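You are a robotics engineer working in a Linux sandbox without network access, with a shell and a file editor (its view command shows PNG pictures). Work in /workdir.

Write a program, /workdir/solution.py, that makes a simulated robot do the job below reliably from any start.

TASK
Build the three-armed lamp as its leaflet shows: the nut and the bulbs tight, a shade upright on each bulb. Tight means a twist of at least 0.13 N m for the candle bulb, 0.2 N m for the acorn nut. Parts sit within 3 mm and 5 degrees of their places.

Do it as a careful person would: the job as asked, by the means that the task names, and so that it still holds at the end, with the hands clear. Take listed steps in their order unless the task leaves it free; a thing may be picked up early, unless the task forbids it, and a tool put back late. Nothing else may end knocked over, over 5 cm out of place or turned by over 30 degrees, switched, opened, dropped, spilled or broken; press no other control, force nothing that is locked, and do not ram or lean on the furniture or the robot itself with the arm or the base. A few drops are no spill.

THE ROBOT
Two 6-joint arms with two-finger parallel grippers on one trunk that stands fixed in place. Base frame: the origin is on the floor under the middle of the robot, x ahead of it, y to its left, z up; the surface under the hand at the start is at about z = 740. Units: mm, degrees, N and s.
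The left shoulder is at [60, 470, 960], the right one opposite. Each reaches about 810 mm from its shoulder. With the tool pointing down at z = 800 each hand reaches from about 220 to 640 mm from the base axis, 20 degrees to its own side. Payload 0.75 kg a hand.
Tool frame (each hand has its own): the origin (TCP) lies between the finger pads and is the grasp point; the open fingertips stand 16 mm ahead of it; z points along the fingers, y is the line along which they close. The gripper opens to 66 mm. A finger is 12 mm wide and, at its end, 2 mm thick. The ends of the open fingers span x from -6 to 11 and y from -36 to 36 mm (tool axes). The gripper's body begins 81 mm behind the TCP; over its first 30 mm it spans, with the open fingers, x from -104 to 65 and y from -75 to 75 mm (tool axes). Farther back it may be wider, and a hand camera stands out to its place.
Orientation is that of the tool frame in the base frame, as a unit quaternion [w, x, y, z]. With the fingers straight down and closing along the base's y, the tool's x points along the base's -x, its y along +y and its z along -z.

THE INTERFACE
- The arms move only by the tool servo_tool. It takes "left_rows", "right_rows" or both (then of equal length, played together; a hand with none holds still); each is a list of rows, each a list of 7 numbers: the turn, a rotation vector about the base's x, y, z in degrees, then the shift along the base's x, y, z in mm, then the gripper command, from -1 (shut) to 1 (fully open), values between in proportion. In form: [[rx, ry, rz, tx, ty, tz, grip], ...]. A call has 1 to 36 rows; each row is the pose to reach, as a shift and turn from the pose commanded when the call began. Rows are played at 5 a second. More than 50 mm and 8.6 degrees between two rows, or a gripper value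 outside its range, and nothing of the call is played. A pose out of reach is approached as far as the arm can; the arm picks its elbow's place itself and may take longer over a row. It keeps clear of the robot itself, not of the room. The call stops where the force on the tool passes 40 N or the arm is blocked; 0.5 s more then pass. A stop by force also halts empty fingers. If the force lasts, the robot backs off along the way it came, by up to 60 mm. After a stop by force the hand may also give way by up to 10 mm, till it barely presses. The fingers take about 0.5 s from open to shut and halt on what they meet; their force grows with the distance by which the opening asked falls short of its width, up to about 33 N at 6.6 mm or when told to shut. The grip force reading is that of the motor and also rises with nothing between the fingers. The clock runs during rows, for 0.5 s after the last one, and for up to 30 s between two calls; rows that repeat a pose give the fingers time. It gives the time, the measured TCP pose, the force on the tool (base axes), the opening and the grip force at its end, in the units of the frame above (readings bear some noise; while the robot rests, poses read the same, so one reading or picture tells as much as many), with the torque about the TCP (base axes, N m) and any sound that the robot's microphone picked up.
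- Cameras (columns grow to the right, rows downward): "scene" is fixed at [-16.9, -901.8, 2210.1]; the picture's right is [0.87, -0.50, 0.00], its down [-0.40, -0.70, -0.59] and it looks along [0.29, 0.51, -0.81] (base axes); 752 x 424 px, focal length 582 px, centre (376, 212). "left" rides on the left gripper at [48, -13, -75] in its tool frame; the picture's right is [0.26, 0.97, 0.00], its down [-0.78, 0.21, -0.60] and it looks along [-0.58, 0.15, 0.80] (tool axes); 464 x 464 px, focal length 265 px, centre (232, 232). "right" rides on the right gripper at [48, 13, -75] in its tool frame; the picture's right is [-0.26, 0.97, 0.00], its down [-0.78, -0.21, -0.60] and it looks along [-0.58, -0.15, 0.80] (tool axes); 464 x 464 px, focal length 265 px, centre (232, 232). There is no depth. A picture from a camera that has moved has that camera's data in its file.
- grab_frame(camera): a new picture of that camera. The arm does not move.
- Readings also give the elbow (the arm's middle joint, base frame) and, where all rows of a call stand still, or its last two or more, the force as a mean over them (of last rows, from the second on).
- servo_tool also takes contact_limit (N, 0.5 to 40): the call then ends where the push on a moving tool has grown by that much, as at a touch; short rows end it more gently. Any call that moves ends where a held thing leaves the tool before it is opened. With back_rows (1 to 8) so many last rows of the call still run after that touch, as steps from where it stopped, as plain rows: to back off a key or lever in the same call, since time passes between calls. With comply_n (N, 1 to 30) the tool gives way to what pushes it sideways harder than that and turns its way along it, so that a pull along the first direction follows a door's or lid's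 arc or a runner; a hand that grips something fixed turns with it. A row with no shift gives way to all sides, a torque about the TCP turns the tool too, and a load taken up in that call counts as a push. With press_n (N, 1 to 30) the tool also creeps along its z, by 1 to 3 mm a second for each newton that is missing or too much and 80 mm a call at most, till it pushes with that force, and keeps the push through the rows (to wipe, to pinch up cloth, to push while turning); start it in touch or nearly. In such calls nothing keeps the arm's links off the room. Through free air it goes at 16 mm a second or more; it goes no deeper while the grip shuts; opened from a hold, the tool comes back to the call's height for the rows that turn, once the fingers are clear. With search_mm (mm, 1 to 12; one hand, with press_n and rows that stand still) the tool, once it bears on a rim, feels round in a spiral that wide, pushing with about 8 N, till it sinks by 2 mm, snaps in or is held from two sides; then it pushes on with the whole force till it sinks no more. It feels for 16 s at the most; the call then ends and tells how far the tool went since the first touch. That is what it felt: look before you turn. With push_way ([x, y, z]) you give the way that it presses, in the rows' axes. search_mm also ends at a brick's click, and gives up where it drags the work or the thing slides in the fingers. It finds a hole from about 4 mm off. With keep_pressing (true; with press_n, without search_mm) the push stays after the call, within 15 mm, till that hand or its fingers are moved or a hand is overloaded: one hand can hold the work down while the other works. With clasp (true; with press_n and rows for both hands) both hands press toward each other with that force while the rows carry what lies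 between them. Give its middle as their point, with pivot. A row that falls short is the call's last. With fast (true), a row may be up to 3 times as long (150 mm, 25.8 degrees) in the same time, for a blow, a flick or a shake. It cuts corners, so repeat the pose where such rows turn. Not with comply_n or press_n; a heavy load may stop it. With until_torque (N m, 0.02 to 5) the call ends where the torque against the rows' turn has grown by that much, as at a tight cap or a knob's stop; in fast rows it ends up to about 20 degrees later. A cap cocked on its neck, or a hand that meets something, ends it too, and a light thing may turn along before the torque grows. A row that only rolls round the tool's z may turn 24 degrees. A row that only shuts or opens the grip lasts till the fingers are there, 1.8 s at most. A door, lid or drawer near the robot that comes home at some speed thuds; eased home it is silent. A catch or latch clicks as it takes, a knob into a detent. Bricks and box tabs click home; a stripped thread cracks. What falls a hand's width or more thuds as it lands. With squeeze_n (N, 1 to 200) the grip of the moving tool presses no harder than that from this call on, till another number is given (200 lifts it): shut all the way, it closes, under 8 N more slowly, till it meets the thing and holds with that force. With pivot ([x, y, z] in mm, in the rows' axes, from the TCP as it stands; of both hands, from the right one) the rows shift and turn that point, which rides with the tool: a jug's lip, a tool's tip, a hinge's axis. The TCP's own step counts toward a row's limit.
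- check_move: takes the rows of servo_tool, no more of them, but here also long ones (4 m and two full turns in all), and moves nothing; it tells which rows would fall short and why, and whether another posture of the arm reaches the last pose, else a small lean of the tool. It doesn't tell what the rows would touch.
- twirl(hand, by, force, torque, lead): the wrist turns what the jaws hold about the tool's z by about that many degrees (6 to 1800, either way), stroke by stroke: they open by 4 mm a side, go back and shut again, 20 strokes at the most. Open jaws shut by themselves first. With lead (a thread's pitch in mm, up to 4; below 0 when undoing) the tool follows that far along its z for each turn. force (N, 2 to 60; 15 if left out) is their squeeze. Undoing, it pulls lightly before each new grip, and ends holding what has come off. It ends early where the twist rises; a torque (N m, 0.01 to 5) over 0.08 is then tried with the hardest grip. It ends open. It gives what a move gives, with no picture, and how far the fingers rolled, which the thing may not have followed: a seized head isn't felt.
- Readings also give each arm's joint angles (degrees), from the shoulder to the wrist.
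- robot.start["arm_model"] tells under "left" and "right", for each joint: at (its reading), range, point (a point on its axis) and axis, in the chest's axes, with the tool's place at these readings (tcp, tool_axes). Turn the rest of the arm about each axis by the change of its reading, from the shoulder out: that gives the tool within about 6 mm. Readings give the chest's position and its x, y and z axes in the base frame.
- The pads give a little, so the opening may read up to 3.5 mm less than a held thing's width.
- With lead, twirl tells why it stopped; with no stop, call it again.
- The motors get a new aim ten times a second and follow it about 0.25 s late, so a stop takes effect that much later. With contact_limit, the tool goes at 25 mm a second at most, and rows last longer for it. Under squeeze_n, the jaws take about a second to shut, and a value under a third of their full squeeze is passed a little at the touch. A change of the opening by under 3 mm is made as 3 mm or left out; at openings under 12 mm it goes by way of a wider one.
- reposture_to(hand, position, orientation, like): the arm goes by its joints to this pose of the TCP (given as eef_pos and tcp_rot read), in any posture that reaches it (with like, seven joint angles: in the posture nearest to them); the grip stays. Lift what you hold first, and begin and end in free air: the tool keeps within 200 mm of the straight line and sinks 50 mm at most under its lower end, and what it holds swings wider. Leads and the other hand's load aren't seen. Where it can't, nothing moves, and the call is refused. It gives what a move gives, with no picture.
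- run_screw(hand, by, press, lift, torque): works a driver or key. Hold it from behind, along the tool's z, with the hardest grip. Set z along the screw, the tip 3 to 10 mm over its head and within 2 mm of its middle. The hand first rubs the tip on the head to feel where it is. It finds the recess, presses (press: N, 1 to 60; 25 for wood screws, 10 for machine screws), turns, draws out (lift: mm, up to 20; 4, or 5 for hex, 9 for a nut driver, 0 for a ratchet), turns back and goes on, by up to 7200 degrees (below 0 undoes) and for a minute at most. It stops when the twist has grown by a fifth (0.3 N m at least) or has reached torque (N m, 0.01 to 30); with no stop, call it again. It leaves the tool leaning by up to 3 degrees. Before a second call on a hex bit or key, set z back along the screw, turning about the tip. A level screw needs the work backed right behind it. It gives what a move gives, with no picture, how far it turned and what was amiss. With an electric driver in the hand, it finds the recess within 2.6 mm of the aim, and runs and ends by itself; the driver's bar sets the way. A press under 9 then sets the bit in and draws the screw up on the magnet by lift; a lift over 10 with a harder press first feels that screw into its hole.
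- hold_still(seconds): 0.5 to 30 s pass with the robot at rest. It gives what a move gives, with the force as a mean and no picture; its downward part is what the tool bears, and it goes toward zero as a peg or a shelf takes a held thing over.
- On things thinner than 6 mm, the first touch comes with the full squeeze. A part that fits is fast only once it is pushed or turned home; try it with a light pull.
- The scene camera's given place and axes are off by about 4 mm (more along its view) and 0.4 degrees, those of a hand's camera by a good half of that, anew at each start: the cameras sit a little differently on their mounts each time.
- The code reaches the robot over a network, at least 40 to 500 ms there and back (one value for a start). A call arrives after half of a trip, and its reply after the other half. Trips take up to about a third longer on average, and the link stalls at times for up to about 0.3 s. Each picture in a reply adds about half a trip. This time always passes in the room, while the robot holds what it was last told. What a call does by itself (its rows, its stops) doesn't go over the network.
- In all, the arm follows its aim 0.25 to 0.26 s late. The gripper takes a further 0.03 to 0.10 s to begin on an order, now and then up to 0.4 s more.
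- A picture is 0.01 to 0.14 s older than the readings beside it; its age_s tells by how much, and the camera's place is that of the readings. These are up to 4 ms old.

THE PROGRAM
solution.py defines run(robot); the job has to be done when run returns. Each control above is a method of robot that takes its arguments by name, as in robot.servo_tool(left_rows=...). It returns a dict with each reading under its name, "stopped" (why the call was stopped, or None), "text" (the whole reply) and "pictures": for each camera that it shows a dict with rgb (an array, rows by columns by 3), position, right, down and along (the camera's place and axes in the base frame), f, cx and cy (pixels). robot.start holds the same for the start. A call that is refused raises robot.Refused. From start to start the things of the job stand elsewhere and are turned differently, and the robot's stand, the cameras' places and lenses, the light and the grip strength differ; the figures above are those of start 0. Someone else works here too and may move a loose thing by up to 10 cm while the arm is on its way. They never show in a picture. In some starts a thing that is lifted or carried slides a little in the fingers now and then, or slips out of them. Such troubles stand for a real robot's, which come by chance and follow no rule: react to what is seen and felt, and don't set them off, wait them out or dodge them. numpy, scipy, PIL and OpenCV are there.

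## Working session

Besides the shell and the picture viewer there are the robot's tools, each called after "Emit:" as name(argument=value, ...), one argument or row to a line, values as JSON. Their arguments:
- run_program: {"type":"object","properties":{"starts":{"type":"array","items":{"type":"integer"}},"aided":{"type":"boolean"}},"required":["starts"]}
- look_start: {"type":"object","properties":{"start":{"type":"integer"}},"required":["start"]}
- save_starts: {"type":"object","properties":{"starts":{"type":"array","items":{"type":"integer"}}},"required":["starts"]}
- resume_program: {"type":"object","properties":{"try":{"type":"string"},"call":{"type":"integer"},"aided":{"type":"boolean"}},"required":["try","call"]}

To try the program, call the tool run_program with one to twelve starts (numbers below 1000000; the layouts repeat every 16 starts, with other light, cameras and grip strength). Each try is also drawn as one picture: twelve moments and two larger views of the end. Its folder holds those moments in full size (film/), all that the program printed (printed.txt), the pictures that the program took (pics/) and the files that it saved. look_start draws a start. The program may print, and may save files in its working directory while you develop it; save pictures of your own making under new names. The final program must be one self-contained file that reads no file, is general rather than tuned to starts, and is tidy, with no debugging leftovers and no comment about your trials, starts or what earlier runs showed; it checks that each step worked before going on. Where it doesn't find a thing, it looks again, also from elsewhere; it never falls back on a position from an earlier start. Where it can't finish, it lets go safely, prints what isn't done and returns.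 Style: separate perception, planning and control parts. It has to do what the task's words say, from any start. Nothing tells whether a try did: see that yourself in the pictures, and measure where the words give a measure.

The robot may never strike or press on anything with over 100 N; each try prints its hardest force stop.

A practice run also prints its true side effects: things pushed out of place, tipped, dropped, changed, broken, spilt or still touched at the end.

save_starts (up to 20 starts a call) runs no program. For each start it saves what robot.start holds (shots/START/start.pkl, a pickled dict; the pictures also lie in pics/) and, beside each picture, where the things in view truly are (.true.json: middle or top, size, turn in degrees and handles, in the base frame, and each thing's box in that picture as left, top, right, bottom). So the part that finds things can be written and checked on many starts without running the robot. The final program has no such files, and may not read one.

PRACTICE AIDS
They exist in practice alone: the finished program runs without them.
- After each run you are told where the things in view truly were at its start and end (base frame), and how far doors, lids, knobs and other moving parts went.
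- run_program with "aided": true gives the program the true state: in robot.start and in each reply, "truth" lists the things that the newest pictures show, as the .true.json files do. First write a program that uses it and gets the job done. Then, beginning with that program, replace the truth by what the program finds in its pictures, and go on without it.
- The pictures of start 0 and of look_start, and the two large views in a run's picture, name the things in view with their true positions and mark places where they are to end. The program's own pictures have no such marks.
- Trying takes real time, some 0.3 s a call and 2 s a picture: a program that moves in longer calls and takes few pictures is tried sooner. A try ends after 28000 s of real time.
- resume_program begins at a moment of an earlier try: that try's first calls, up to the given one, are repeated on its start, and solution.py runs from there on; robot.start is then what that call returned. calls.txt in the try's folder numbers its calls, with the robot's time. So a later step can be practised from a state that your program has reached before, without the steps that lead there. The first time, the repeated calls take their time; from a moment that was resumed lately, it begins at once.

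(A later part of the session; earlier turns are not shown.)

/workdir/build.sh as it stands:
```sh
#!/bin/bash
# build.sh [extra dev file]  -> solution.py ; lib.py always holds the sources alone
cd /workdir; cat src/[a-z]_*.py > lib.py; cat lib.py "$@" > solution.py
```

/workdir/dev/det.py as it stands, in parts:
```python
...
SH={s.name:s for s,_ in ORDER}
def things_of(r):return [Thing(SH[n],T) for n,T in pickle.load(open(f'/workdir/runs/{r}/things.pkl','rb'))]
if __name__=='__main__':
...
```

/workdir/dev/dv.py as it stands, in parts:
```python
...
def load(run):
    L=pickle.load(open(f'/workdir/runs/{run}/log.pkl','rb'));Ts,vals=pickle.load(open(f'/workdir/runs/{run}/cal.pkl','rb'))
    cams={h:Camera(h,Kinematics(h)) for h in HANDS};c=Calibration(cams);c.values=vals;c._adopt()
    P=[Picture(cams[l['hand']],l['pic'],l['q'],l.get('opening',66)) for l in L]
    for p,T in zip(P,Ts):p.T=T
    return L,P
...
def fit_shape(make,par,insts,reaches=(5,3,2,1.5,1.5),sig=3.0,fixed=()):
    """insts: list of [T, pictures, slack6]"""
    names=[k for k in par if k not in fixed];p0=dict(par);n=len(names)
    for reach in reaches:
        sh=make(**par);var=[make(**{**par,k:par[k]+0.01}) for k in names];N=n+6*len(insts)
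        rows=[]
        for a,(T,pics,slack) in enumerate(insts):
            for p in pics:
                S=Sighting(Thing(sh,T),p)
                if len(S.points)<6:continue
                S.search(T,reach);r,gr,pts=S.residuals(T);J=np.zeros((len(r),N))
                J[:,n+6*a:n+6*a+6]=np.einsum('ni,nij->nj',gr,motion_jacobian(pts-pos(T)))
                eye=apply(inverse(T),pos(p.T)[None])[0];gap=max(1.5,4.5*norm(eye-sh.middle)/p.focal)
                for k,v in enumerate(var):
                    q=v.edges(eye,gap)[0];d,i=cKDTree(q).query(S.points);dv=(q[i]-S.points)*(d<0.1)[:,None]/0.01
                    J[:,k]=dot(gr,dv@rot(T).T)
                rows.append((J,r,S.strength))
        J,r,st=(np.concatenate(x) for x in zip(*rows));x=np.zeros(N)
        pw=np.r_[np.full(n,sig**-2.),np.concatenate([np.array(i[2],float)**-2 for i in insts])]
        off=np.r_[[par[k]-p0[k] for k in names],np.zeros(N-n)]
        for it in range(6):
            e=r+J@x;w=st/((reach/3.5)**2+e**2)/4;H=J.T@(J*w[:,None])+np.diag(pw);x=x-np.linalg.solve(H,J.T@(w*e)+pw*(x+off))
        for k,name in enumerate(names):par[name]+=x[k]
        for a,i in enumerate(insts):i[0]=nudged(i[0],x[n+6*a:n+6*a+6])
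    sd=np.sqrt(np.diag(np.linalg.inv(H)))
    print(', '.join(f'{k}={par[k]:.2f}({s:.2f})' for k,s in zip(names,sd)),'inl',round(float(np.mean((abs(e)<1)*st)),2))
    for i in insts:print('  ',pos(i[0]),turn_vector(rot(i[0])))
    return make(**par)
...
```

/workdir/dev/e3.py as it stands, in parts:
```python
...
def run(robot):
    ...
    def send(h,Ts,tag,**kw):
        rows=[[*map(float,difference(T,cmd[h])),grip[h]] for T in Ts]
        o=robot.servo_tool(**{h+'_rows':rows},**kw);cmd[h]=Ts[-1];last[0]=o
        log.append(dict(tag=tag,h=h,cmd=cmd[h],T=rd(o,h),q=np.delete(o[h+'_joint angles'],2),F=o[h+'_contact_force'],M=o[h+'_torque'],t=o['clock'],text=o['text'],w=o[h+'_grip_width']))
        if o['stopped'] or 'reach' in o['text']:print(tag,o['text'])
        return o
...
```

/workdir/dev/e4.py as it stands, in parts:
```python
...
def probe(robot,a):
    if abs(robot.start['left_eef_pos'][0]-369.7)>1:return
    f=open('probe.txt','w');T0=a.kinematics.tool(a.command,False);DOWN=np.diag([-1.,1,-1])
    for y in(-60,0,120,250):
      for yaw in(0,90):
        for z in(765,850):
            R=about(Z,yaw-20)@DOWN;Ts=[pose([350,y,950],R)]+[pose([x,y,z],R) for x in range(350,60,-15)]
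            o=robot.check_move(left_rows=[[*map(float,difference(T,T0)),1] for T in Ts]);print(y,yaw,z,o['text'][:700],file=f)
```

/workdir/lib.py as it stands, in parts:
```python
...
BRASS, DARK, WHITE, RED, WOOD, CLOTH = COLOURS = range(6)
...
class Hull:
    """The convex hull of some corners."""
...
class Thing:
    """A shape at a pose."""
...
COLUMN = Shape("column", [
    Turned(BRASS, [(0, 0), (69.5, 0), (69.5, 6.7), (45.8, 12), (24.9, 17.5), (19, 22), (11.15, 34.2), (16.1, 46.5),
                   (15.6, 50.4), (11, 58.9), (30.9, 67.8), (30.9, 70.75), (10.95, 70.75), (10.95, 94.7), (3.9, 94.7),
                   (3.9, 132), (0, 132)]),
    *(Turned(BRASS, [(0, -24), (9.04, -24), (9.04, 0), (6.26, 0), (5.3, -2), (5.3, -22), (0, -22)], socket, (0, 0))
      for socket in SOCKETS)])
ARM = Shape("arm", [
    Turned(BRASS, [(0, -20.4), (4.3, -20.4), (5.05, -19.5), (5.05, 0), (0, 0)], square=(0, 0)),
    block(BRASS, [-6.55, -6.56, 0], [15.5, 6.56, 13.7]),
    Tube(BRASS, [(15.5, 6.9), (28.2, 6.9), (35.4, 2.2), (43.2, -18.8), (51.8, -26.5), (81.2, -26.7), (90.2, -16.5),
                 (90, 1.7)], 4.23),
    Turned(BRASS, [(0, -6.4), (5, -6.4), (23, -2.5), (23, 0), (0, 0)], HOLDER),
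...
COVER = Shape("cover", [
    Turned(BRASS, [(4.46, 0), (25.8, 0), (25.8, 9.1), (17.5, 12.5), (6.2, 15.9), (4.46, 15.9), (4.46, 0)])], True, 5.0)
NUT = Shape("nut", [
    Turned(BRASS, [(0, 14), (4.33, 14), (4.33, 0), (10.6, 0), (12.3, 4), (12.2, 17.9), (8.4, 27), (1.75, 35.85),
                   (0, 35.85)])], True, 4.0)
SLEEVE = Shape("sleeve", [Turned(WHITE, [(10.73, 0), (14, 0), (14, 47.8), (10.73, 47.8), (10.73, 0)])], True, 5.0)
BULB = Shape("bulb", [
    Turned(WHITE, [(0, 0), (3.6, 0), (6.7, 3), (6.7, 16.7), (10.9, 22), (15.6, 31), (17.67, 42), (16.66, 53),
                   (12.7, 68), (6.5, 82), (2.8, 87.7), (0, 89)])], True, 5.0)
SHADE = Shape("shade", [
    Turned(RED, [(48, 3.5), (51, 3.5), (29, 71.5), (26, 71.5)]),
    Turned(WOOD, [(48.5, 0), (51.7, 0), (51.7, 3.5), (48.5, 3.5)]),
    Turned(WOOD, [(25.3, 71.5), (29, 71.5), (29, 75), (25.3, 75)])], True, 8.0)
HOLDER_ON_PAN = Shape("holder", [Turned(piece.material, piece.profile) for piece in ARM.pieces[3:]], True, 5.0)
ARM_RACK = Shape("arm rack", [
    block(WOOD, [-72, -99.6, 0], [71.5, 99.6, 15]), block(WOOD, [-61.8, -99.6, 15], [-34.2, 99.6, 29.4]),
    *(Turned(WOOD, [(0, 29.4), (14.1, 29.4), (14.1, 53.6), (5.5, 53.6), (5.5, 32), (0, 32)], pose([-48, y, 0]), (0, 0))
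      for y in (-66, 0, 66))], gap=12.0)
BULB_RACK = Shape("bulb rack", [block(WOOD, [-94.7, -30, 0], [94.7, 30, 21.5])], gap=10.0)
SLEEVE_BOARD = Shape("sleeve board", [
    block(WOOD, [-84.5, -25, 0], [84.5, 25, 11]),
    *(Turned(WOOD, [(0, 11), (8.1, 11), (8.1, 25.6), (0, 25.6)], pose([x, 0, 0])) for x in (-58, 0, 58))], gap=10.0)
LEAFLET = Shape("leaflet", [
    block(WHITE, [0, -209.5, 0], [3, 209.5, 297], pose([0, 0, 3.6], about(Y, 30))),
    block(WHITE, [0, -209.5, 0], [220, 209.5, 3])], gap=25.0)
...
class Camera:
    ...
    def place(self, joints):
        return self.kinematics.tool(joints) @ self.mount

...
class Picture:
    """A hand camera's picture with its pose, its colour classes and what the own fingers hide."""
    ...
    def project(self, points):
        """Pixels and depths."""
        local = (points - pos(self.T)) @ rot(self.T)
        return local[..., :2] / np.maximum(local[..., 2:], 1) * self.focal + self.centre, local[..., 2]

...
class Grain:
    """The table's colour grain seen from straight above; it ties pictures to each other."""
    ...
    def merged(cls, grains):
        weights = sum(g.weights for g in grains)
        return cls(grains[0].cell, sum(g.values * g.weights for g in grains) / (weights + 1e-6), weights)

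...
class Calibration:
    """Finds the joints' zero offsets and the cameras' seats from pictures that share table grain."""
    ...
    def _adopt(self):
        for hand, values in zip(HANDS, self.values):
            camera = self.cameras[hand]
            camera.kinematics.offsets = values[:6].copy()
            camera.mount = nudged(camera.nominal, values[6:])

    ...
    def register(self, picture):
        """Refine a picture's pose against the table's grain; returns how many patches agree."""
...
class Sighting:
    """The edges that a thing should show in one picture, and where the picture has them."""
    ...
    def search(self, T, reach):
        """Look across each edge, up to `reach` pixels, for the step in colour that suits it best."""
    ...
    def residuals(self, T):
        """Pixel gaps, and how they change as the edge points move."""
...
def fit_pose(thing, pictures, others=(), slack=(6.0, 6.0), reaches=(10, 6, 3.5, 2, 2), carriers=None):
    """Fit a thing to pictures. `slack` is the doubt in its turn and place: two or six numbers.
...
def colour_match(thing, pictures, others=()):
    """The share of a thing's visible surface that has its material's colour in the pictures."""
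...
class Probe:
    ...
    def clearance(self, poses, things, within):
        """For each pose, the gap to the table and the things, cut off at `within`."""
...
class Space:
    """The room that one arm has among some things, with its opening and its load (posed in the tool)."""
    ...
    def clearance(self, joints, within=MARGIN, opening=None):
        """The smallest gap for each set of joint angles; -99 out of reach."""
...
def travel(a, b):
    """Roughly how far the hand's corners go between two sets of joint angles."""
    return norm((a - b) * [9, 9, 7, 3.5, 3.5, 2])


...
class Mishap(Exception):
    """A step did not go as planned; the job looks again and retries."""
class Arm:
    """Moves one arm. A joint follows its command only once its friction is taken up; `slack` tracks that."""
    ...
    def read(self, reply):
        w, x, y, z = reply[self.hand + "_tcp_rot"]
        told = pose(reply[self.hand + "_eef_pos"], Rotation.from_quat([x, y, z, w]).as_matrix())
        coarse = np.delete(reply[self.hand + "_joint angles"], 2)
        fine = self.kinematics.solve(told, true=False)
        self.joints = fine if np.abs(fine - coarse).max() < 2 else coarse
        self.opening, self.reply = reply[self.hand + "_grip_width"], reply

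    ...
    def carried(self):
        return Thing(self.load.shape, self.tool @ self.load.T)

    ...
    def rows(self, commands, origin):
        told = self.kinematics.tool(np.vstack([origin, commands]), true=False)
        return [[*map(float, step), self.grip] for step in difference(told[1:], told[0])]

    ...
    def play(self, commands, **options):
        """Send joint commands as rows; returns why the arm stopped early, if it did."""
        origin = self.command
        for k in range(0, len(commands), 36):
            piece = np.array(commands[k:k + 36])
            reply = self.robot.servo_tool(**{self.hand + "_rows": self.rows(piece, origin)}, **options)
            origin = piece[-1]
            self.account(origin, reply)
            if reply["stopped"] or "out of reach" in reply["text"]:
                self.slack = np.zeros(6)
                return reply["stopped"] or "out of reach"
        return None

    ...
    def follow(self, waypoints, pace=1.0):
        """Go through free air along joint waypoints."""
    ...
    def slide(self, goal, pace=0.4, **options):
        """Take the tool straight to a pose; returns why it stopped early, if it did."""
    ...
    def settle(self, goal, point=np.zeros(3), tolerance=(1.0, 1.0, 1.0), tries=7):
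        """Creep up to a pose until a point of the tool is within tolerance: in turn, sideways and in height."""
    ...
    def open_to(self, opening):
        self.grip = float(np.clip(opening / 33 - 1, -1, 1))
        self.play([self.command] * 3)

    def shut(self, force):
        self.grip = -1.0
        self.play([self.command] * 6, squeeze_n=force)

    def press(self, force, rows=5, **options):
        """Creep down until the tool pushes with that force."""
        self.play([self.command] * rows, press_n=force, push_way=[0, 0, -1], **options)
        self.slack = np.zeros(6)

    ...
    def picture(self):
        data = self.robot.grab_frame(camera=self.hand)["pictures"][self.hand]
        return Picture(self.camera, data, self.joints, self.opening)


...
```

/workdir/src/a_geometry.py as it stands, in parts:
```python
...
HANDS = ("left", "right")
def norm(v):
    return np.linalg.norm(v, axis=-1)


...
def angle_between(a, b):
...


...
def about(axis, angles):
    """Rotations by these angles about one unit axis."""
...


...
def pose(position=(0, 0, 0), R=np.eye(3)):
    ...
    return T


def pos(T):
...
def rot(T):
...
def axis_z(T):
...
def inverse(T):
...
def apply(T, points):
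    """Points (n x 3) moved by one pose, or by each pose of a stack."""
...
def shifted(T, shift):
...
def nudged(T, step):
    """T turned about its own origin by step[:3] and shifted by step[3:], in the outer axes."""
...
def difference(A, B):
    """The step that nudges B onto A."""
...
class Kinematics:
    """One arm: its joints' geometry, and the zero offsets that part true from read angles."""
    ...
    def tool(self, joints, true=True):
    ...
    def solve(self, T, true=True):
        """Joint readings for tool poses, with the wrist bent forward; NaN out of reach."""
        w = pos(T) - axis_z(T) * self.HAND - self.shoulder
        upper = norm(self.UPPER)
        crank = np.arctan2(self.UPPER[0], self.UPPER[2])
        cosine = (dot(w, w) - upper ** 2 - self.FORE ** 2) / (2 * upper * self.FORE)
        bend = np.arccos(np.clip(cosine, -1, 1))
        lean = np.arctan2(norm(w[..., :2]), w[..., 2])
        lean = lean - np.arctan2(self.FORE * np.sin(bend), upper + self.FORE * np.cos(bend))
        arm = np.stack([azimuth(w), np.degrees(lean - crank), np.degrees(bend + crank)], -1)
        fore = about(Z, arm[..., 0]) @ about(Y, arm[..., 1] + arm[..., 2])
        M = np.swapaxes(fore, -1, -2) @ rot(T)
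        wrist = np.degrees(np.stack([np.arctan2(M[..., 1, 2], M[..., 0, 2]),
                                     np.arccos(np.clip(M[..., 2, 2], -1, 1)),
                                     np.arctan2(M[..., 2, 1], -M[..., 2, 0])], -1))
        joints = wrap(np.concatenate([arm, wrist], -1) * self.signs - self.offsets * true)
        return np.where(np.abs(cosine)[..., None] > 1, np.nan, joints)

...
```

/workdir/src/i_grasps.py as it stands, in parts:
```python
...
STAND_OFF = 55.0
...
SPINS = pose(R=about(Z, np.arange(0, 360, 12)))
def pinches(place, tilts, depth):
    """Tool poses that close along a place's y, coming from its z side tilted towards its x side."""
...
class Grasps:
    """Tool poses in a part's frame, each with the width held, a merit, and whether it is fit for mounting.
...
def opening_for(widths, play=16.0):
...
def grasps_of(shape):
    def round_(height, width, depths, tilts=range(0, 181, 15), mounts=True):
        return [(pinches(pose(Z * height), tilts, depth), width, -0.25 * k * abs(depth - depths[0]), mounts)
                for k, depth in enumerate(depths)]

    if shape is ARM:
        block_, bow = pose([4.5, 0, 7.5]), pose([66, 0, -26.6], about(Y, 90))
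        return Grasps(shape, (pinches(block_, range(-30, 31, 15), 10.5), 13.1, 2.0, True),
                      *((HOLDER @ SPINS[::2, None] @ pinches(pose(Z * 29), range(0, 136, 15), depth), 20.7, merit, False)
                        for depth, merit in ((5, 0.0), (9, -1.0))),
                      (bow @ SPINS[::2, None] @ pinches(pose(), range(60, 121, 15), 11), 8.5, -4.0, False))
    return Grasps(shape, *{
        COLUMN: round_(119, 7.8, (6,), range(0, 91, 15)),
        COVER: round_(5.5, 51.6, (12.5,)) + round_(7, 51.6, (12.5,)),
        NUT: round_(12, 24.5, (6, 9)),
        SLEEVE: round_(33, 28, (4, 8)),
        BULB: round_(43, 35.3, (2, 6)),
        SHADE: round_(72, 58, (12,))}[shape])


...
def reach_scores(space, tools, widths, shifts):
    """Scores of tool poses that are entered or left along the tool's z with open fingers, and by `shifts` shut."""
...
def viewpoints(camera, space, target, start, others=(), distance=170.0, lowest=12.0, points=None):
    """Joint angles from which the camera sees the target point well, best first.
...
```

View /workdir/v/a.png

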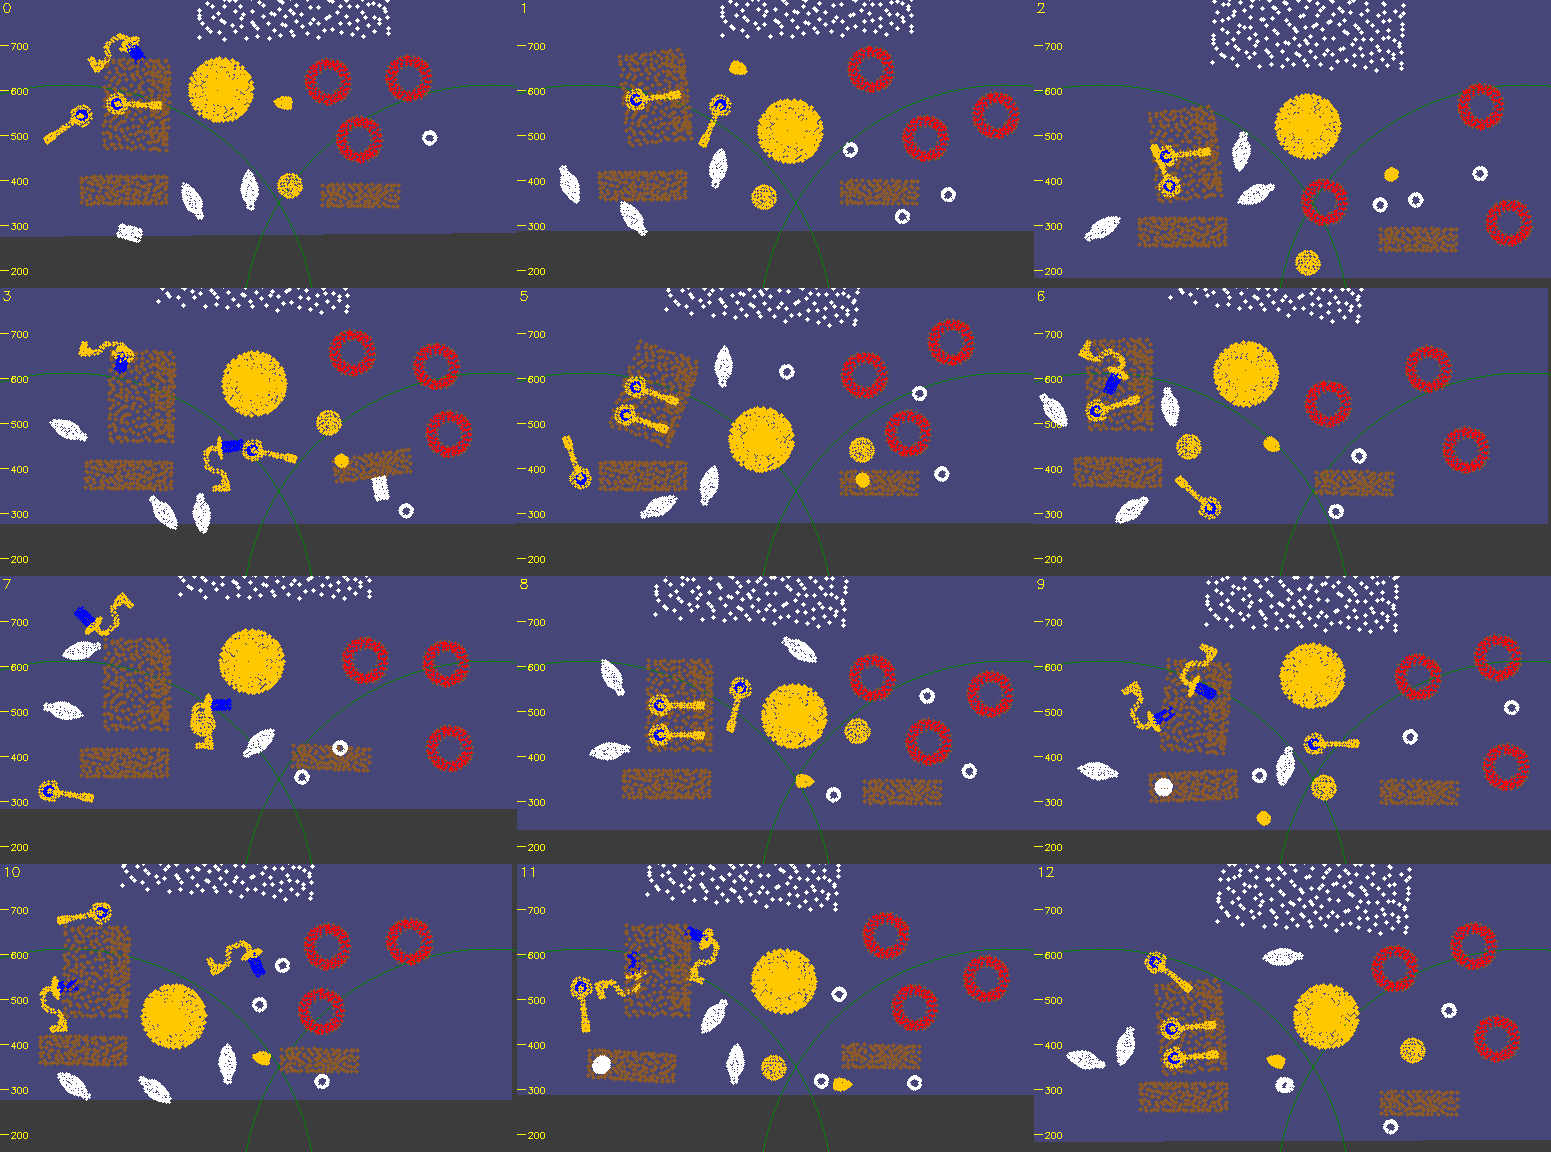

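```bash
cd /workdir && python - <<'EOF'
s=open('src/i_grasps.py').read()
s=s.replace("""    def round_(height, width, depths, tilts=range(0, 181, 15), mounts=True):
        return [(pinches(pose(Z * height), tilts, depth), width, -0.25 * k * abs(depth - depths[0]), mounts)
                for k, depth in enumerate(depths)]

""","""    def round_(height, width, depths):
        return [(pinches(pose(Z * height), range(0, 181, 15), depth), width, (depths[0] - depth) / 4, True) for depth in depths]

    if shape is COLUMN:
        return Grasps(shape, (SPINS[:, None] @ pinches(pose(Z * 119), range(0, 76, 15), 6), 7.8, 0.0, True))
""").replace("        COLUMN: round_(119, 7.8, (6,), range(0, 91, 15)),\n","")
open('src/i_grasps.py','w').write(s)
EOF
cat > src/p_cell.py <<'EOF'


# ======================================================================================
# Skills: moving, looking, taking and letting go
# ======================================================================================

PARKED = np.array([20, -25, 125, 0, 70, 0.0])
SQUEEZE = {COLUMN: 200, ARM: 200, COVER: 25, NUT: 25, SLEEVE: 14, BULB: 14, SHADE: 10}


class Cell:
    """The two arms, and what is known of the things on the table."""

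    def __init__(self, robot):
        self.arms = [Arm(robot, hand) for hand in HANDS]
        self.calibration = Calibration({arm.hand: arm.camera for arm in self.arms})
        self.table, self.things = None, []

    def other(self, arm):
        return self.arms[arm is self.arms[0]]

    def besides(self, *things):
        return [thing for thing in self.things if thing not in things]

    def space(self, arm):
        return Space(arm.kinematics, self.things + self.other(arm).body, arm.opening, arm.load, self.table)

    def go(self, arm, goal):
        """Move an arm to joint angles round everything, the other arm giving way if it has to."""
        other = self.other(arm)
        against = Space(arm.kinematics, other.body, arm.opening, arm.load)
        alone = Space(arm.kinematics, [], arm.opening, arm.load)
        if against.clearance(goal[None])[0] < alone.clearance(goal[None])[0] and not other.load:
            self.park(other)
        path = self.space(arm).path(arm.joints, goal)
        if path is None and not other.load:
            self.park(other)
            path = self.space(arm).path(arm.joints, goal)
        if path is None:
            raise Mishap(f"no way was found for the {arm.hand} arm")
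        arm.follow(path, 0.6 if arm.load else 1.0)

    def park(self, arm):
        goal = np.append(PARKED[:5], np.clip(arm.joints[5], -90, 90))
        path = self.space(arm).path(arm.joints, goal) if travel(arm.joints, goal) > 40 else None
        if path:
            arm.follow(path)

    def snap(self, arm):
        picture = arm.picture()
        self.calibration.register(picture)
        return picture

    def view(self, arm, target, others=(), without=(), **options):
        """Take an arm to where its camera has a good view of a point; returns whether there is such a place."""
        space = self.space(arm)
        for goal in viewpoints(arm.camera, space, target, arm.joints, others, **options)[:3]:
            path = space.path(arm.joints, goal)
            if path:
                arm.follow(path)
                return True
        return False
EOF
cat > dev/h.py <<'EOF'

# ---------------- dev harness
import pickle,time,os,sys
np.set_printoptions(precision=2,suppress=True,linewidth=170)
SH={s.name:s for s in (LEAFLET,COLUMN,SHADE,ARM_RACK,BULB_RACK,SLEEVE_BOARD,ARM,COVER,BULB,SLEEVE,NUT,HOLDER_ON_PAN)}
LOG=open('log.txt','w');CALLS=[]
def log(*a):print(*[round(float(x),2) if isinstance(x,(float,np.floating)) else x for x in a],file=LOG,flush=True)
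class Spy:
    def __init__(s,r,n=0):s.r=r;s.n=n;s.start=r.start;s.Refused=r.Refused;s.last=r.start
    def __getattr__(s,k):
        f=getattr(s.r,k)
        def g(**kw):
            s.n+=1;o=f(**kw)
            if k!='grab_frame' and k!='check_move':s.last=o
            CALLS.append((s.n,k,kw,{a:b for a,b in o.items() if a not in('pictures',)}))
            opts={a:b for a,b in kw.items() if 'rows' not in a}
            if k!='grab_frame' and (o.get('stopped') or 'out of reach' in o['text'] or k!='servo_tool' or 'press_n' in kw):
                log('   call',s.n,k,opts,'|',o.get('stopped'),'|',brief(o))
            return o
        return g
def brief(o):
    return ' / '.join(l for l in o['text'].split('\n') if not l.startswith(('left_','right_','chest','clock')))[:600]
class Pk(pickle.Pickler):
    def persistent_id(s,o):
        if isinstance(o,Shape) and o.name in SH:return o.name
        if isinstance(o,Spy):return 'robot'
def save(obj,spy,name):
    with open(f'{name}.ck','wb') as f:Pk(f).dump(obj)
    log('checkpoint',name,'call',spy.n,'clock',spy.last['clock'])
def restore(path,spy):
    class U(pickle.Unpickler):
        def persistent_load(s,k):return spy if k=='robot' else SH[k]
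        def find_class(s,m,n):return globals()[n] if n in globals() and not m.startswith(('numpy','scipy')) else super().find_class(m,n)
    return U(open(path,'rb')).load()
def from_survey(spy,n):
    r=f'/workdir/runs/006_start{n}';L=pickle.load(open(r+'/log.pkl','rb'));Ts,vals=pickle.load(open(r+'/cal.pkl','rb'))
    spy.start={**spy.start,**spy.r.hold_still(seconds=0.5)};spy.n+=1
    c=Cell(spy);c.calibration.values=vals;c.calibration._adopt();cams=c.calibration.cameras
    P=[Picture(cams[l['hand']],l['pic'],l['q'],66) for l in L]
    for p,T in zip(P,Ts):p.T=T
    c.calibration.grain=Grain.merged([Grain.of(p,1.5) for p in P])
    c.table=Hull(CLOTH,pickle.load(open(r+'/table.pkl','rb')));c.things=[Thing(SH[k],T) for k,T in pickle.load(open(r+'/things.pkl','rb'))]
    return c
SHOTS=[]
def overlay(p,things,size=380,focus=None,radius=None,label=''):
    focus=things[0].middle if focus is None else focus;radius=radius or things[0].shape.radius
    c,d=p.project(np.array(focus));h=np.clip(radius/max(d,20)*p.focal*1.1,15,232);s=size/2/h
    M=np.array([[s,0,size/2-s*c[0]],[0,s,size/2-s*c[1]]]);im=cv2.warpAffine(p.rgb,M,(size,size),flags=cv2.INTER_CUBIC)
    for t in things:
        S=Sighting(t,p,[o for o in things if o is not t])
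        if len(S.points)<2:continue
        S.search(t.T,2);r=S.residuals(t.T)[0];ok=(abs(r)<1)&(S.strength>0.4)
        for (u,v),k in zip(p.project(apply(t.T,S.points))[0]*s+M[:,2],ok):cv2.circle(im,(int(u*8),int(v*8)),7,(0,255,0) if k else (255,0,0),-1,cv2.LINE_AA,3)
    im=cv2.rotate(im,cv2.ROTATE_180) if rot(p.T)[2,1]>0 else im
    cv2.putText(im,label,(2,12),0,0.45,(255,255,0));SHOTS.append(im)
def finish(cols=4):
    pickle.dump(CALLS,open('calls.pkl','wb'))
    for n in range(0,len(SHOTS),12):
        ims=SHOTS[n:n+12];h=ims[0].shape[0];W=np.zeros((((len(ims)+cols-1)//cols)*h,cols*h,3),np.uint8)
        for k,i in enumerate(ims):W[(k//cols)*h:(k//cols+1)*h,(k%cols)*h:(k%cols+1)*h]=i
        cv2.imwrite(f'sheet{n//12}.jpg',W[...,::-1])
def guarded(f):
    def run(robot):
        import traceback
        try:f(robot)
        except Exception:log(traceback.format_exc());print(traceback.format_exc()[-600:])
        finish()
    return run
def state(a,tag=''):
    r=a.reply;log(tag,a.hand,'t',r['clock'],'tcp',pos(a.tool),'F',np.array(r[a.hand+'_contact_force']),'M',np.array(r[a.hand+'_torque']),'w',a.opening)
def of(c,shape):return [t for t in c.things if t.shape is shape]
EOF
cat > dev/p1.py <<'EOF'
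def best_pick(c,thing,only=None,bonus=0):
    g=grasps_of(thing.shape);best=(-np.inf,)
    for a in c.arms:
        if only and a.hand!=only:continue
        tools=thing.T@g.spins[:,None]@g.poses;sc=reach_scores(Space(a.kinematics,c.besides(thing),66),tools,g.widths,Z*45)+g.merits+bonus
        i=np.unravel_index(sc.argmax(),sc.shape)
        if sc[i]>best[0]:best=(sc[i],a,inverse(thing.T)@tools[i],g.widths[i[1]])
    log('pick',thing.shape.name,best[0],best[1].hand,'lean',angle_between(axis_z(thing.T@best[2]),-Z));return best[1:]
def take(c,a,thing,G,w):
    if a.opening<60:a.open_to(66)
    c.go(a,a.kinematics.solve(thing.T@G@pose(-Z*STAND_OFF)));log('standoff err',difference(a.tool,thing.T@G@pose(-Z*STAND_OFF)))
    p=c.snap(a);f=fit_pose(thing,[p],c.besides(thing),(3,3,3,3,3,0.8),(6,4,2,2));log('reg',difference(p.tool,a.tool),'refit',difference(f.T,thing.T),f.share,colour_match(thing,[p]));thing.T=f.T
    overlay(p,[thing],label='standoff')
    goal=nudged(thing.T@G,difference(a.tool,p.tool))
    a.open_to(opening_for(w));a.slide(goal@pose(-Z*20));log('slide err',difference(a.tool,goal@pose(-Z*20)));a.slide(goal,0.3);log('slide err',difference(a.tool,goal));n=a.robot.n
    m=a.settle(goal,tolerance=(1.5,1.2,1.2));log('settle',m,a.robot.n-n,difference(a.tool,goal));state(a,'before')
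    a.shut(SQUEEZE[thing.shape]);state(a,'shut');a.load=Thing(thing.shape,inverse(a.tool)@thing.T);c.things.remove(thing)
def leave(c,a,w):
    t=a.carried;a.open_to(opening_for(w));a.load=None;c.things.append(t);a.slide(a.tool@pose(-Z*STAND_OFF));return t
def weigh(a):
    T=a.tool;out=[]
    for dz in (20,0):
        a.slide(shifted(T,Z*dz));o=a.robot.hold_still(seconds=1.0);out.append(o[a.hand+'_contact_force'])
    log('weigh',np.array(out),np.mean(out,0))
EOF
cat > dev/t1.py <<'EOF'
@guarded
def run(robot):
    spy=Spy(robot,33);c=from_survey(spy,5);log(os.getcwd(),os.cpu_count(),os.getpid())
    col=of(c,COLUMN)[0];g=grasps_of(COLUMN);goal=pose([360,0,col.T[2,3]],about(Z,60))
    bonus=reach_scores(Space(c.arms[0].kinematics,c.besides(col),66),(goal@pose(R=about(Z,[0,120,240])))[:,None]@g.poses,g.widths,Z*45)
    a,G,w=best_pick(c,col,'left',bonus.max(0));k=bonus[:,norm((g.poses-G).reshape(-1,16)).argmin()].argmax();goal=goal@pose(R=about(Z,120*k))
    take(c,a,col,G,w);save(c,spy,'a')
    a.slide(shifted(a.tool,Z*30));state(a,'lifted');weigh(a)
    b=c.other(a);c.view(b,a.carried.middle,distance=230);ps=[c.snap(b),c.snap(a)]
    for p in ps:log('reg',difference(p.T,p.camera.place(p.joints)))
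    f=fit_pose(a.load,ps,[],(5,5),carriers=[a.tool,ps[1].tool]);log('inhand',difference(f.T,a.load.T),f.shares);a.load.T=f.T
    for p in ps:overlay(p,[a.carried])
    c.park(b)
    a.slide(shifted(goal@inverse(a.load.T),Z*25));a.slide(shifted(goal@inverse(a.load.T),Z*5),0.3);state(a,'over')
    a.press(3);state(a,'pressed');log(pos(a.carried.T));T=a.tool;col=leave(c,a,w);weigh(a)
    ps=[c.snap(a)];c.view(b,col.middle+Z*30,[pos(ps[0].T)],distance=170);ps.append(c.snap(b))
    f=fit_pose(col,ps,[],(0.3,0.3,10,5,5,1));log('placed',difference(f.T,goal),f.shares);col.T=f.T
    for p in ps:overlay(p,[col])
    save(c,spy,'b')
EOF
./build.sh dev/h.py dev/p1.py dev/t1.py; sed -n 28,35p runs/006_start5/calls.txt; (for i in $(seq 1 20); do ps aux --sort=-%cpu | head -4 | cut -c1-160; sleep 5; done > /tmp/ps.txt 2>&1 &)
```

```text
28 32.1 s servo_tool
29 32.9 s servo_tool
30 33.7 s servo_tool
31 34.5 s servo_tool
32 34.6 s grab_frame
33 34.7 s grab_frame
34 36.8 s servo_tool
35 36.9 s grab_frame
```

Emit:
resume_program(
  try="006_start5",
  call=33,
)

```text
start 5: the program ran to its end; ended at 55 s after 15 calls; force stops 0; side effects: bra base is still touched; picture: runs/007_start5/film.png
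truly, at the start (base frame, mm): lamp column middle [466.0, 77.0, 807.0], turned 178.0 degrees; lamp arm middle [508.0, 343.0, 805.0], turned 70.0 degrees; candle sleeve middle [390.0, -324.0, 764.0], turned 154.0 degrees; small red shade middle [609.0, -153.0, 778.0], turned 13.0 degrees; lamp arm middle [570.0, 320.0, 805.0], turned 70.0 degrees; candle sleeve middle [617.0, 20.0, 764.0], turned 120.0 degrees; small red shade middle [682.0, -345.0, 778.0], turned -16.0 degrees; lamp arm middle [415.0, 491.0, 783.0], turned -160.0 degrees; candle sleeve middle [569.0, -274.0, 764.0], turned -145.0 degrees; small red shade middle [480.0, -250.0, 778.0], turned -90.0 degrees; column cover middle [443.0, -146.0, 748.0], turned 130.0 degrees; candle bulb middle [363.0, 193.0, 757.0], turned -79.0 degrees; candle bulb middle [316.0, 305.0, 757.0], turned -125.0 degrees; candle bulb middle [627.0, 161.0, 757.0], turned -66.0 degrees; acorn nut middle [446.0, -68.0, 753.0], turned -37.0 degrees; sleeve board middle [370.0, -185.0, 753.0], turned -90.0 degrees
truly, at the end (base frame, mm): lamp column middle [466.0, 77.0, 807.0], turned 178.0 degrees; lamp arm middle [508.0, 343.0, 805.0], turned 70.0 degrees; candle sleeve middle [390.0, -324.0, 764.0], turned 154.0 degrees; small red shade middle [609.0, -153.0, 778.0], turned 13.0 degrees; lamp arm middle [570.0, 320.0, 805.0], turned 70.0 degrees; candle sleeve middle [617.0, 20.0, 764.0], turned 120.0 degrees; small red shade middle [682.0, -345.0, 778.0], turned -16.0 degrees; lamp arm middle [415.0, 491.0, 783.0], turned -160.0 degrees; candle sleeve middle [569.0, -274.0, 764.0], turned -145.0 degrees; small red shade middle [480.0, -250.0, 778.0], turned -90.0 degrees; column cover middle [443.0, -146.0, 748.0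], turned 130.0 degrees; candle bulb middle [363.0, 193.0, 757.0], turned -79.0 degrees; candle bulb middle [316.0, 305.0, 757.0], turned -125.0 degrees; candle bulb middle [627.0, 161.0, 757.0], turned -66.0 degrees; acorn nut middle [446.0, -68.0, 753.0], turned -37.0 degrees; arm rack middle [568.0, 314.0, 767.0], turned 70.0 degrees
Traceback (most recent call last):
  File "solution.py", line 1664, in run
    try:f(robot)
        ~^^^^^^^
  File "solution.py", line 1701, in run
    take(c,a,col,G,w);save(c,spy,'a')
                      ~~~~^^^^^^^^^^^
  File "solution.py", line 1627, in save
    with open(f'{name}.ck','wb') as f:Pk(f).dump(obj)
                                      ~~~~~~~~~~^^^^^
_pickle.PicklingError: Can't pickle <class '<run_path>.Cell'>: import of module '<run_path>' failed
```

```bash
cd /workdir && cat runs/007_start5/log.txt | head -20; cat runs/007_start5/calls.txt | tail -18; grep -v "ps aux" /tmp/ps.txt | sort -k3 -n -r | head -5; python - <<'EOF'
import re
s=open('dev/h.py').read()
s=s.replace("class Pk(pickle.Pickler):","""import types
MOD=sys.modules['sol']=types.ModuleType('sol')
for _k,_v in list(globals().items()):
    if isinstance(_v,type) and _v.__module__==__name__:_v.__module__='sol';setattr(MOD,_k,_v)
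class Pk(pickle.Pickler):""").replace("        def find_class(s,m,n):return globals()[n] if n in globals() and not m.startswith(('numpy','scipy')) else super().find_class(m,n)\n","")
open('dev/h.py','w').write(s)
EOF
sed -i 's/Spy(robot,33)/Spy(robot,37)/' dev/t1.py; ./build.sh dev/h.py dev/p1.py dev/t1.py; sed -n 34,40p runs/006_start5/calls.txt
```

```text
/workdir/runs/007_start5 2 2611
pick column 8.0 left lean 0.14
standoff err [  1.7    0.89  -0.37  -2.46  -0.34 -10.78]
reg [ 0.02 -0.14 -0.08  0.65  1.53  0.17] refit [ 0.17  0.01 -0.33  0.03  0.15  0.04] 0.61 0.99
slide err [ 0.4   0.29  0.14 -0.35  2.8  -3.89]
slide err [-0.28  0.07 -0.19 -2.89 -1.27  2.89]
settle 2.72 7 [ 0.17 -1.43 -0.06  1.51  0.36 -3.26]
before left t 53.1 tcp [466.42  75.97 861.55] F [ 3.8 -2.6  1.1] M [ 0.01  0.07 -0.06] w 24.0
shut left t 55.1 tcp [466.42  75.87 861.55] F [-0.4  1.3 -0.2] M [-0.16 -0.01 -0.04] w 7.6
Traceback (most recent call last):
  File "solution.py", line 1664, in run
    try:f(robot)
        ~^^^^^^^
  File "solution.py", line 1701, in run
    take(c,a,col,G,w);save(c,spy,'a')
                      ~~~~^^^^^^^^^^^
  File "solution.py", line 1627, in save
    with open(f'{name}.ck','wb') as f:Pk(f).dump(obj)
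                                      ~~~~~~~~~~^^^^^
_pickle.PicklingError: Can't pickle <class '<run_path>.Cell'>: import of module '<run_path>' failed
31 34.5 s servo_tool
32 34.6 s grab_frame
33 34.7 s grab_frame
34 35.9 s hold_still
35 40.5 s servo_tool
36 41.3 s servo_tool
37 41.4 s grab_frame
38 42.9 s servo_tool
39 44.5 s servo_tool
40 46.1 s servo_tool
41 47.1 s servo_tool
42 48.1 s servo_tool
43 49.1 s servo_tool
44 50.1 s servo_tool
45 51.1 s servo_tool
46 52.1 s servo_tool
47 53.1 s servo_tool
48 55.1 s servo_tool
34 36.8 s servo_tool
35 36.9 s grab_frame
36 37.0 s grab_frame
37 37.1 s grab_frame
```

```bash
cd /workdir && cat > dev/cs.py <<'EOF'
from dev.dv import *
def joints_of(K,o,h):
    w,x,y,z=o[h+'_tcp_rot'];return K.solve(pose(o[h+'_eef_pos'],Rotation.from_quat([x,y,z,w]).as_matrix()),False)
def trace(run,h):
    C=pickle.load(open(f'runs/{run}/calls.pkl','rb'));K=Kinematics(h);cmd=None;out=[]
    for n,k,kw,o in C:
        if h+'_eef_pos' not in o:continue
        q=joints_of(K,o,h)
        if cmd is None:cmd=K.tool(q,False)
        if h+'_rows' in kw:cmd=nudged(cmd,np.array(kw[h+'_rows'][-1][:6]))
        out.append((n,K.solve(cmd,False),q,len(kw.get(h+'_rows',[])),o))
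    return out
if __name__=='__main__':
    t=trace(sys.argv[1],sys.argv[2])
    for a,b in zip(t,t[1:]):print(b[0],b[3],'dcmd',b[1]-a[1],'moved',b[2]-a[2],'lag',b[1]-b[2])
EOF
python -m dev.cs 007_start5 left; ls runs/005_start4 runs/005_start8; sed -n 1,60p runs/005_start4/printed.txt | cut -c1-150 | head -30
```

```text
36 1 dcmd [nan nan nan nan nan nan] moved [ 0.01  0.03 -0.07  0.    0.04  0.01] lag [nan nan nan nan nan nan]
38 3 dcmd [nan nan nan nan nan nan] moved [ 0.04  0.25 -0.37  0.    0.11  0.03] lag [nan nan nan nan nan nan]
39 5 dcmd [nan nan nan nan nan nan] moved [-0.42 -1.14  7.43  0.51 -7.42 -0.15] lag [nan nan nan nan nan nan]
40 5 dcmd [nan nan nan nan nan nan] moved [ 0.36  0.1   2.36  0.34 -3.09 -0.02] lag [nan nan nan nan nan nan]
41 2 dcmd [nan nan nan nan nan nan] moved [-0.01 -0.07  1.1  -1.06 -1.46  0.05] lag [nan nan nan nan nan nan]
42 2 dcmd [nan nan nan nan nan nan] moved [ 0.01  0.1  -0.61  0.4   0.93  0.28] lag [nan nan nan nan nan nan]
43 2 dcmd [nan nan nan nan nan nan] moved [-0.02  0.01 -0.17 -0.31 -0.98  0.15] lag [nan nan nan nan nan nan]
44 2 dcmd [nan nan nan nan nan nan] moved [ 0.02 -0.1   0.21  0.56  0.95 -0.18] lag [nan nan nan nan nan nan]
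45 2 dcmd [nan nan nan nan nan nan] moved [ 0.01  0.03  0.23 -1.05 -1.34 -0.15] lag [nan nan nan nan nan nan]
46 2 dcmd [nan nan nan nan nan nan] moved [ 0.04  0.09 -0.56  0.95  2.1   0.21] lag [nan nan nan nan nan nan]
47 2 dcmd [nan nan nan nan nan nan] moved [-0.01  0.03  0.82 -0.88 -2.08  0.04] lag [nan nan nan nan nan nan]
48 6 dcmd [nan nan nan nan nan nan] moved [ 0.01  0.02 -0.04 -0.    0.02  0.01] lag [nan nan nan nan nan nan]
runs/005_start4:
calls.txt
film
film.png
log.pkl
pics
printed.txt
solution.py

runs/005_start8:
calls.txt
film
film.png
log.pkl
pics
printed.txt
solution.py
time 104.65471506118774 101.6
show clock: 106.6
left_eef_pos: [377.0, 29.1, 980.2]
left_tcp_rot: [0.618, 0.526, 0.483, -0.328]
left_contact_force: [-2.3, 1.2, 1.2]
left_torque: [-0.06, 0.06, 0.0]
left_grip_width: 66.1
left_grasp_force: 0.1
left_joint angles: [42.9, 22.6, 0.0, 117.2, 139.6, 55.9, -174.9]
left_elbow: [185.0, 354.0, 1214.0]
left hand out of reach, approached as far as the arm can: row 4 (row 4: joint 6 at its end (1 is at the shoulder); short by 1.0 mm and 7.0 degrees)
right_eef_pos: [300.1, -300.3, 1001.7]
right_tcp_rot: [0.003, 0.001, 1.0, 0.002]
right_contact_force: [-0.3, -0.3, 0.1]
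right_torque: [-0.04, -0.01, -0.01]
right_grip_width: 66.1
right_grasp_force: 0.0
right_joint angles: [35.2, -11.2, 0.0, 113.7, 0.0, 77.3, 35.2]
right_elbow: [60.2, -469.8, 1265.8]
left joints allow a turn about the tool's z of: [0.0, -350.0]
chest position: [0.2, -0.0, 960.1]
chest axes: [[1.0, 0.0, 0.0], [0.0, 1.0, 0.0], [0.0, 0.0, 1.0]]
time 150.44180846214294 134.0
```

```bash
cd /workdir && cat > dev/t2.py <<'EOF'
@guarded
def run(robot):
    spy=Spy(robot,0);arms=[Arm(spy,h) for h in HANDS];cmd=[a.joints.copy() for a in arms];rec=[]
    def send(qs,tag):
        o=spy.servo_tool(**{a.hand+'_rows':a.rows(q,c) for a,q,c in zip(arms,qs,cmd)})
        for i,a in enumerate(arms):a.read(o);cmd[i]=qs[i][-1]
        rec.append((tag,len(qs[0]),np.array(cmd),np.array([a.joints for a in arms]),o['clock']))
    def line(goals,n,tag,hold=1):
        s=np.r_[(1-np.cos(np.linspace(0,np.pi,n+1)[1:]))/2,np.ones(hold)][:,None];send([c+(g-c)*s for c,g in zip(cmd,goals)],tag)
    R=np.random.default_rng(0)
    for P in ([[38,45,55,5,78,20],[25,-5,115,-10,70,-30]],[[30,30,70,40,45,100],[35,20,75,-50,70,-120]]):
        line(np.array(P,float),30,'long')
        for k in range(2):line(cmd,1,'wait',0)
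        for s in [1]*9+[-1]*14+[1]*12:line([c+0.15*s*np.array([1,1,-1,1,1,1]) for c in cmd],1,'stair',0)
        for k in range(24):line([c+R.normal(size=6)*0.7 for c in cmd],1,'rand',k%2)
        for k in range(8):
            line([g+R.normal(size=6)*3 for g in np.array(P)],5,'mid',1);line(cmd,1,'wait',0)
    pickle.dump(rec,open('rec.pkl','wb'))
EOF
./build.sh dev/h.py dev/t2.py
```

```text
(no output)
```

Emit:
run_program(
  starts=[5,8],
)

```text
start 5: the program ran to its end; ended at 159 s after 156 calls; force stops 0; side effects: none; picture: runs/008_start5/film.png
truly, at the start (base frame, mm): lamp column middle [466.0, 77.0, 807.0], turned 178.0 degrees; lamp arm middle [508.0, 343.0, 805.0], turned 70.0 degrees; candle sleeve middle [390.0, -324.0, 764.0], turned 154.0 degrees; small red shade middle [609.0, -153.0, 778.0], turned 13.0 degrees; lamp arm middle [570.0, 320.0, 805.0], turned 70.0 degrees; candle sleeve middle [617.0, 20.0, 764.0], turned 120.0 degrees; small red shade middle [682.0, -345.0, 778.0], turned -16.0 degrees; lamp arm middle [415.0, 491.0, 783.0], turned -160.0 degrees; candle sleeve middle [569.0, -274.0, 764.0], turned -145.0 degrees; small red shade middle [480.0, -250.0, 778.0], turned -90.0 degrees; column cover middle [443.0, -146.0, 748.0], turned 130.0 degrees; candle bulb middle [363.0, 193.0, 757.0], turned -79.0 degrees; candle bulb middle [316.0, 305.0, 757.0], turned -125.0 degrees; candle bulb middle [627.0, 161.0, 757.0], turned -66.0 degrees; acorn nut middle [446.0, -68.0, 753.0], turned -37.0 degrees; sleeve board middle [370.0, -185.0, 753.0], turned -90.0 degrees
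truly, at the end (base frame, mm): lamp column middle [466.0, 77.0, 807.0], turned 178.0 degrees; lamp arm middle [508.0, 343.0, 805.0], turned 70.0 degrees; candle sleeve middle [390.0, -324.0, 764.0], turned 154.0 degrees; small red shade middle [609.0, -153.0, 778.0], turned 13.0 degrees; lamp arm middle [570.0, 320.0, 805.0], turned 70.0 degrees; candle sleeve middle [617.0, 20.0, 764.0], turned 120.0 degrees; small red shade middle [682.0, -345.0, 778.0], turned -16.0 degrees; lamp arm middle [415.0, 491.0, 783.0], turned -160.0 degrees; candle sleeve middle [569.0, -274.0, 764.0], turned -145.0 degrees; small red shade middle [480.0, -250.0, 778.0], turned -90.0 degrees; column cover middle [443.0, -146.0, 748.0], turned 130.0 degrees; candle bulb middle [363.0, 193.0, 757.0], turned -79.0 degrees; candle bulb middle [316.0, 305.0, 757.0], turned -125.0 degrees; candle bulb middle [627.0, 161.0, 757.0], turned -66.0 degrees; arm rack middle [568.0, 314.0, 767.0], turned 70.0 degrees; leaflet middle [828.0, 70.0, 873.0], turned -95.0 degrees

start 8: the program ran to its end; ended at 181 s after 156 calls; force stops 0; side effects: none; picture: runs/008_start8/film.png
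truly, at the start (base frame, mm): lamp column middle [487.0, 8.0, 807.0], turned -95.0 degrees; lamp arm middle [444.0, 269.0, 805.0], turned 90.0 degrees; candle sleeve middle [533.0, -288.0, 764.0], turned -101.0 degrees; small red shade middle [573.0, -167.0, 778.0], turned 64.0 degrees; lamp arm middle [510.0, 269.0, 805.0], turned 90.0 degrees; candle sleeve middle [313.0, -81.0, 764.0], turned 45.0 degrees; small red shade middle [538.0, -428.0, 778.0], turned 93.0 degrees; lamp arm middle [512.0, 136.0, 783.0], turned -14.0 degrees; candle sleeve middle [367.0, -382.0, 764.0], turned 70.0 degrees; small red shade middle [431.0, -292.0, 778.0], turned -92.0 degrees; column cover middle [454.0, -133.0, 748.0], turned -178.0 degrees; candle bulb middle [409.0, 415.0, 757.0], turned 35.0 degrees; candle bulb middle [570.0, 411.0, 757.0], turned -34.0 degrees; candle bulb middle [635.0, -3.0, 757.0], turned 174.0 degrees; acorn nut middle [343.0, -18.0, 753.0], turned -97.0 degrees; sleeve board middle [320.0, -235.0, 753.0], turned -90.0 degrees
truly, at the end (base frame, mm): lamp column middle [487.0, 8.0, 807.0], turned -95.0 degrees; lamp arm middle [444.0, 269.0, 805.0], turned 90.0 degrees; candle sleeve middle [533.0, -288.0, 764.0], turned -101.0 degrees; small red shade middle [573.0, -167.0, 778.0], turned 64.0 degrees; lamp arm middle [510.0, 269.0, 805.0], turned 90.0 degrees; candle sleeve middle [313.0, -81.0, 764.0], turned 45.0 degrees; small red shade middle [538.0, -428.0, 778.0], turned 93.0 degrees; lamp arm middle [512.0, 136.0, 783.0], turned -14.0 degrees; candle sleeve middle [367.0, -382.0, 764.0], turned 70.0 degrees; small red shade middle [431.0, -292.0, 778.0], turned -92.0 degrees; column cover middle [454.0, -133.0, 748.0], turned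 -178.0 degrees; candle bulb middle [409.0, 415.0, 757.0], turned 35.0 degrees; candle bulb middle [570.0, 411.0, 757.0], turned -34.0 degrees; candle bulb middle [635.0, -3.0, 757.0], turned 174.0 degrees; acorn nut middle [343.0, -18.0, 753.0], turned -97.0 degrees; arm rack middle [510.0, 263.0, 767.0], turned 90.0 degrees
```

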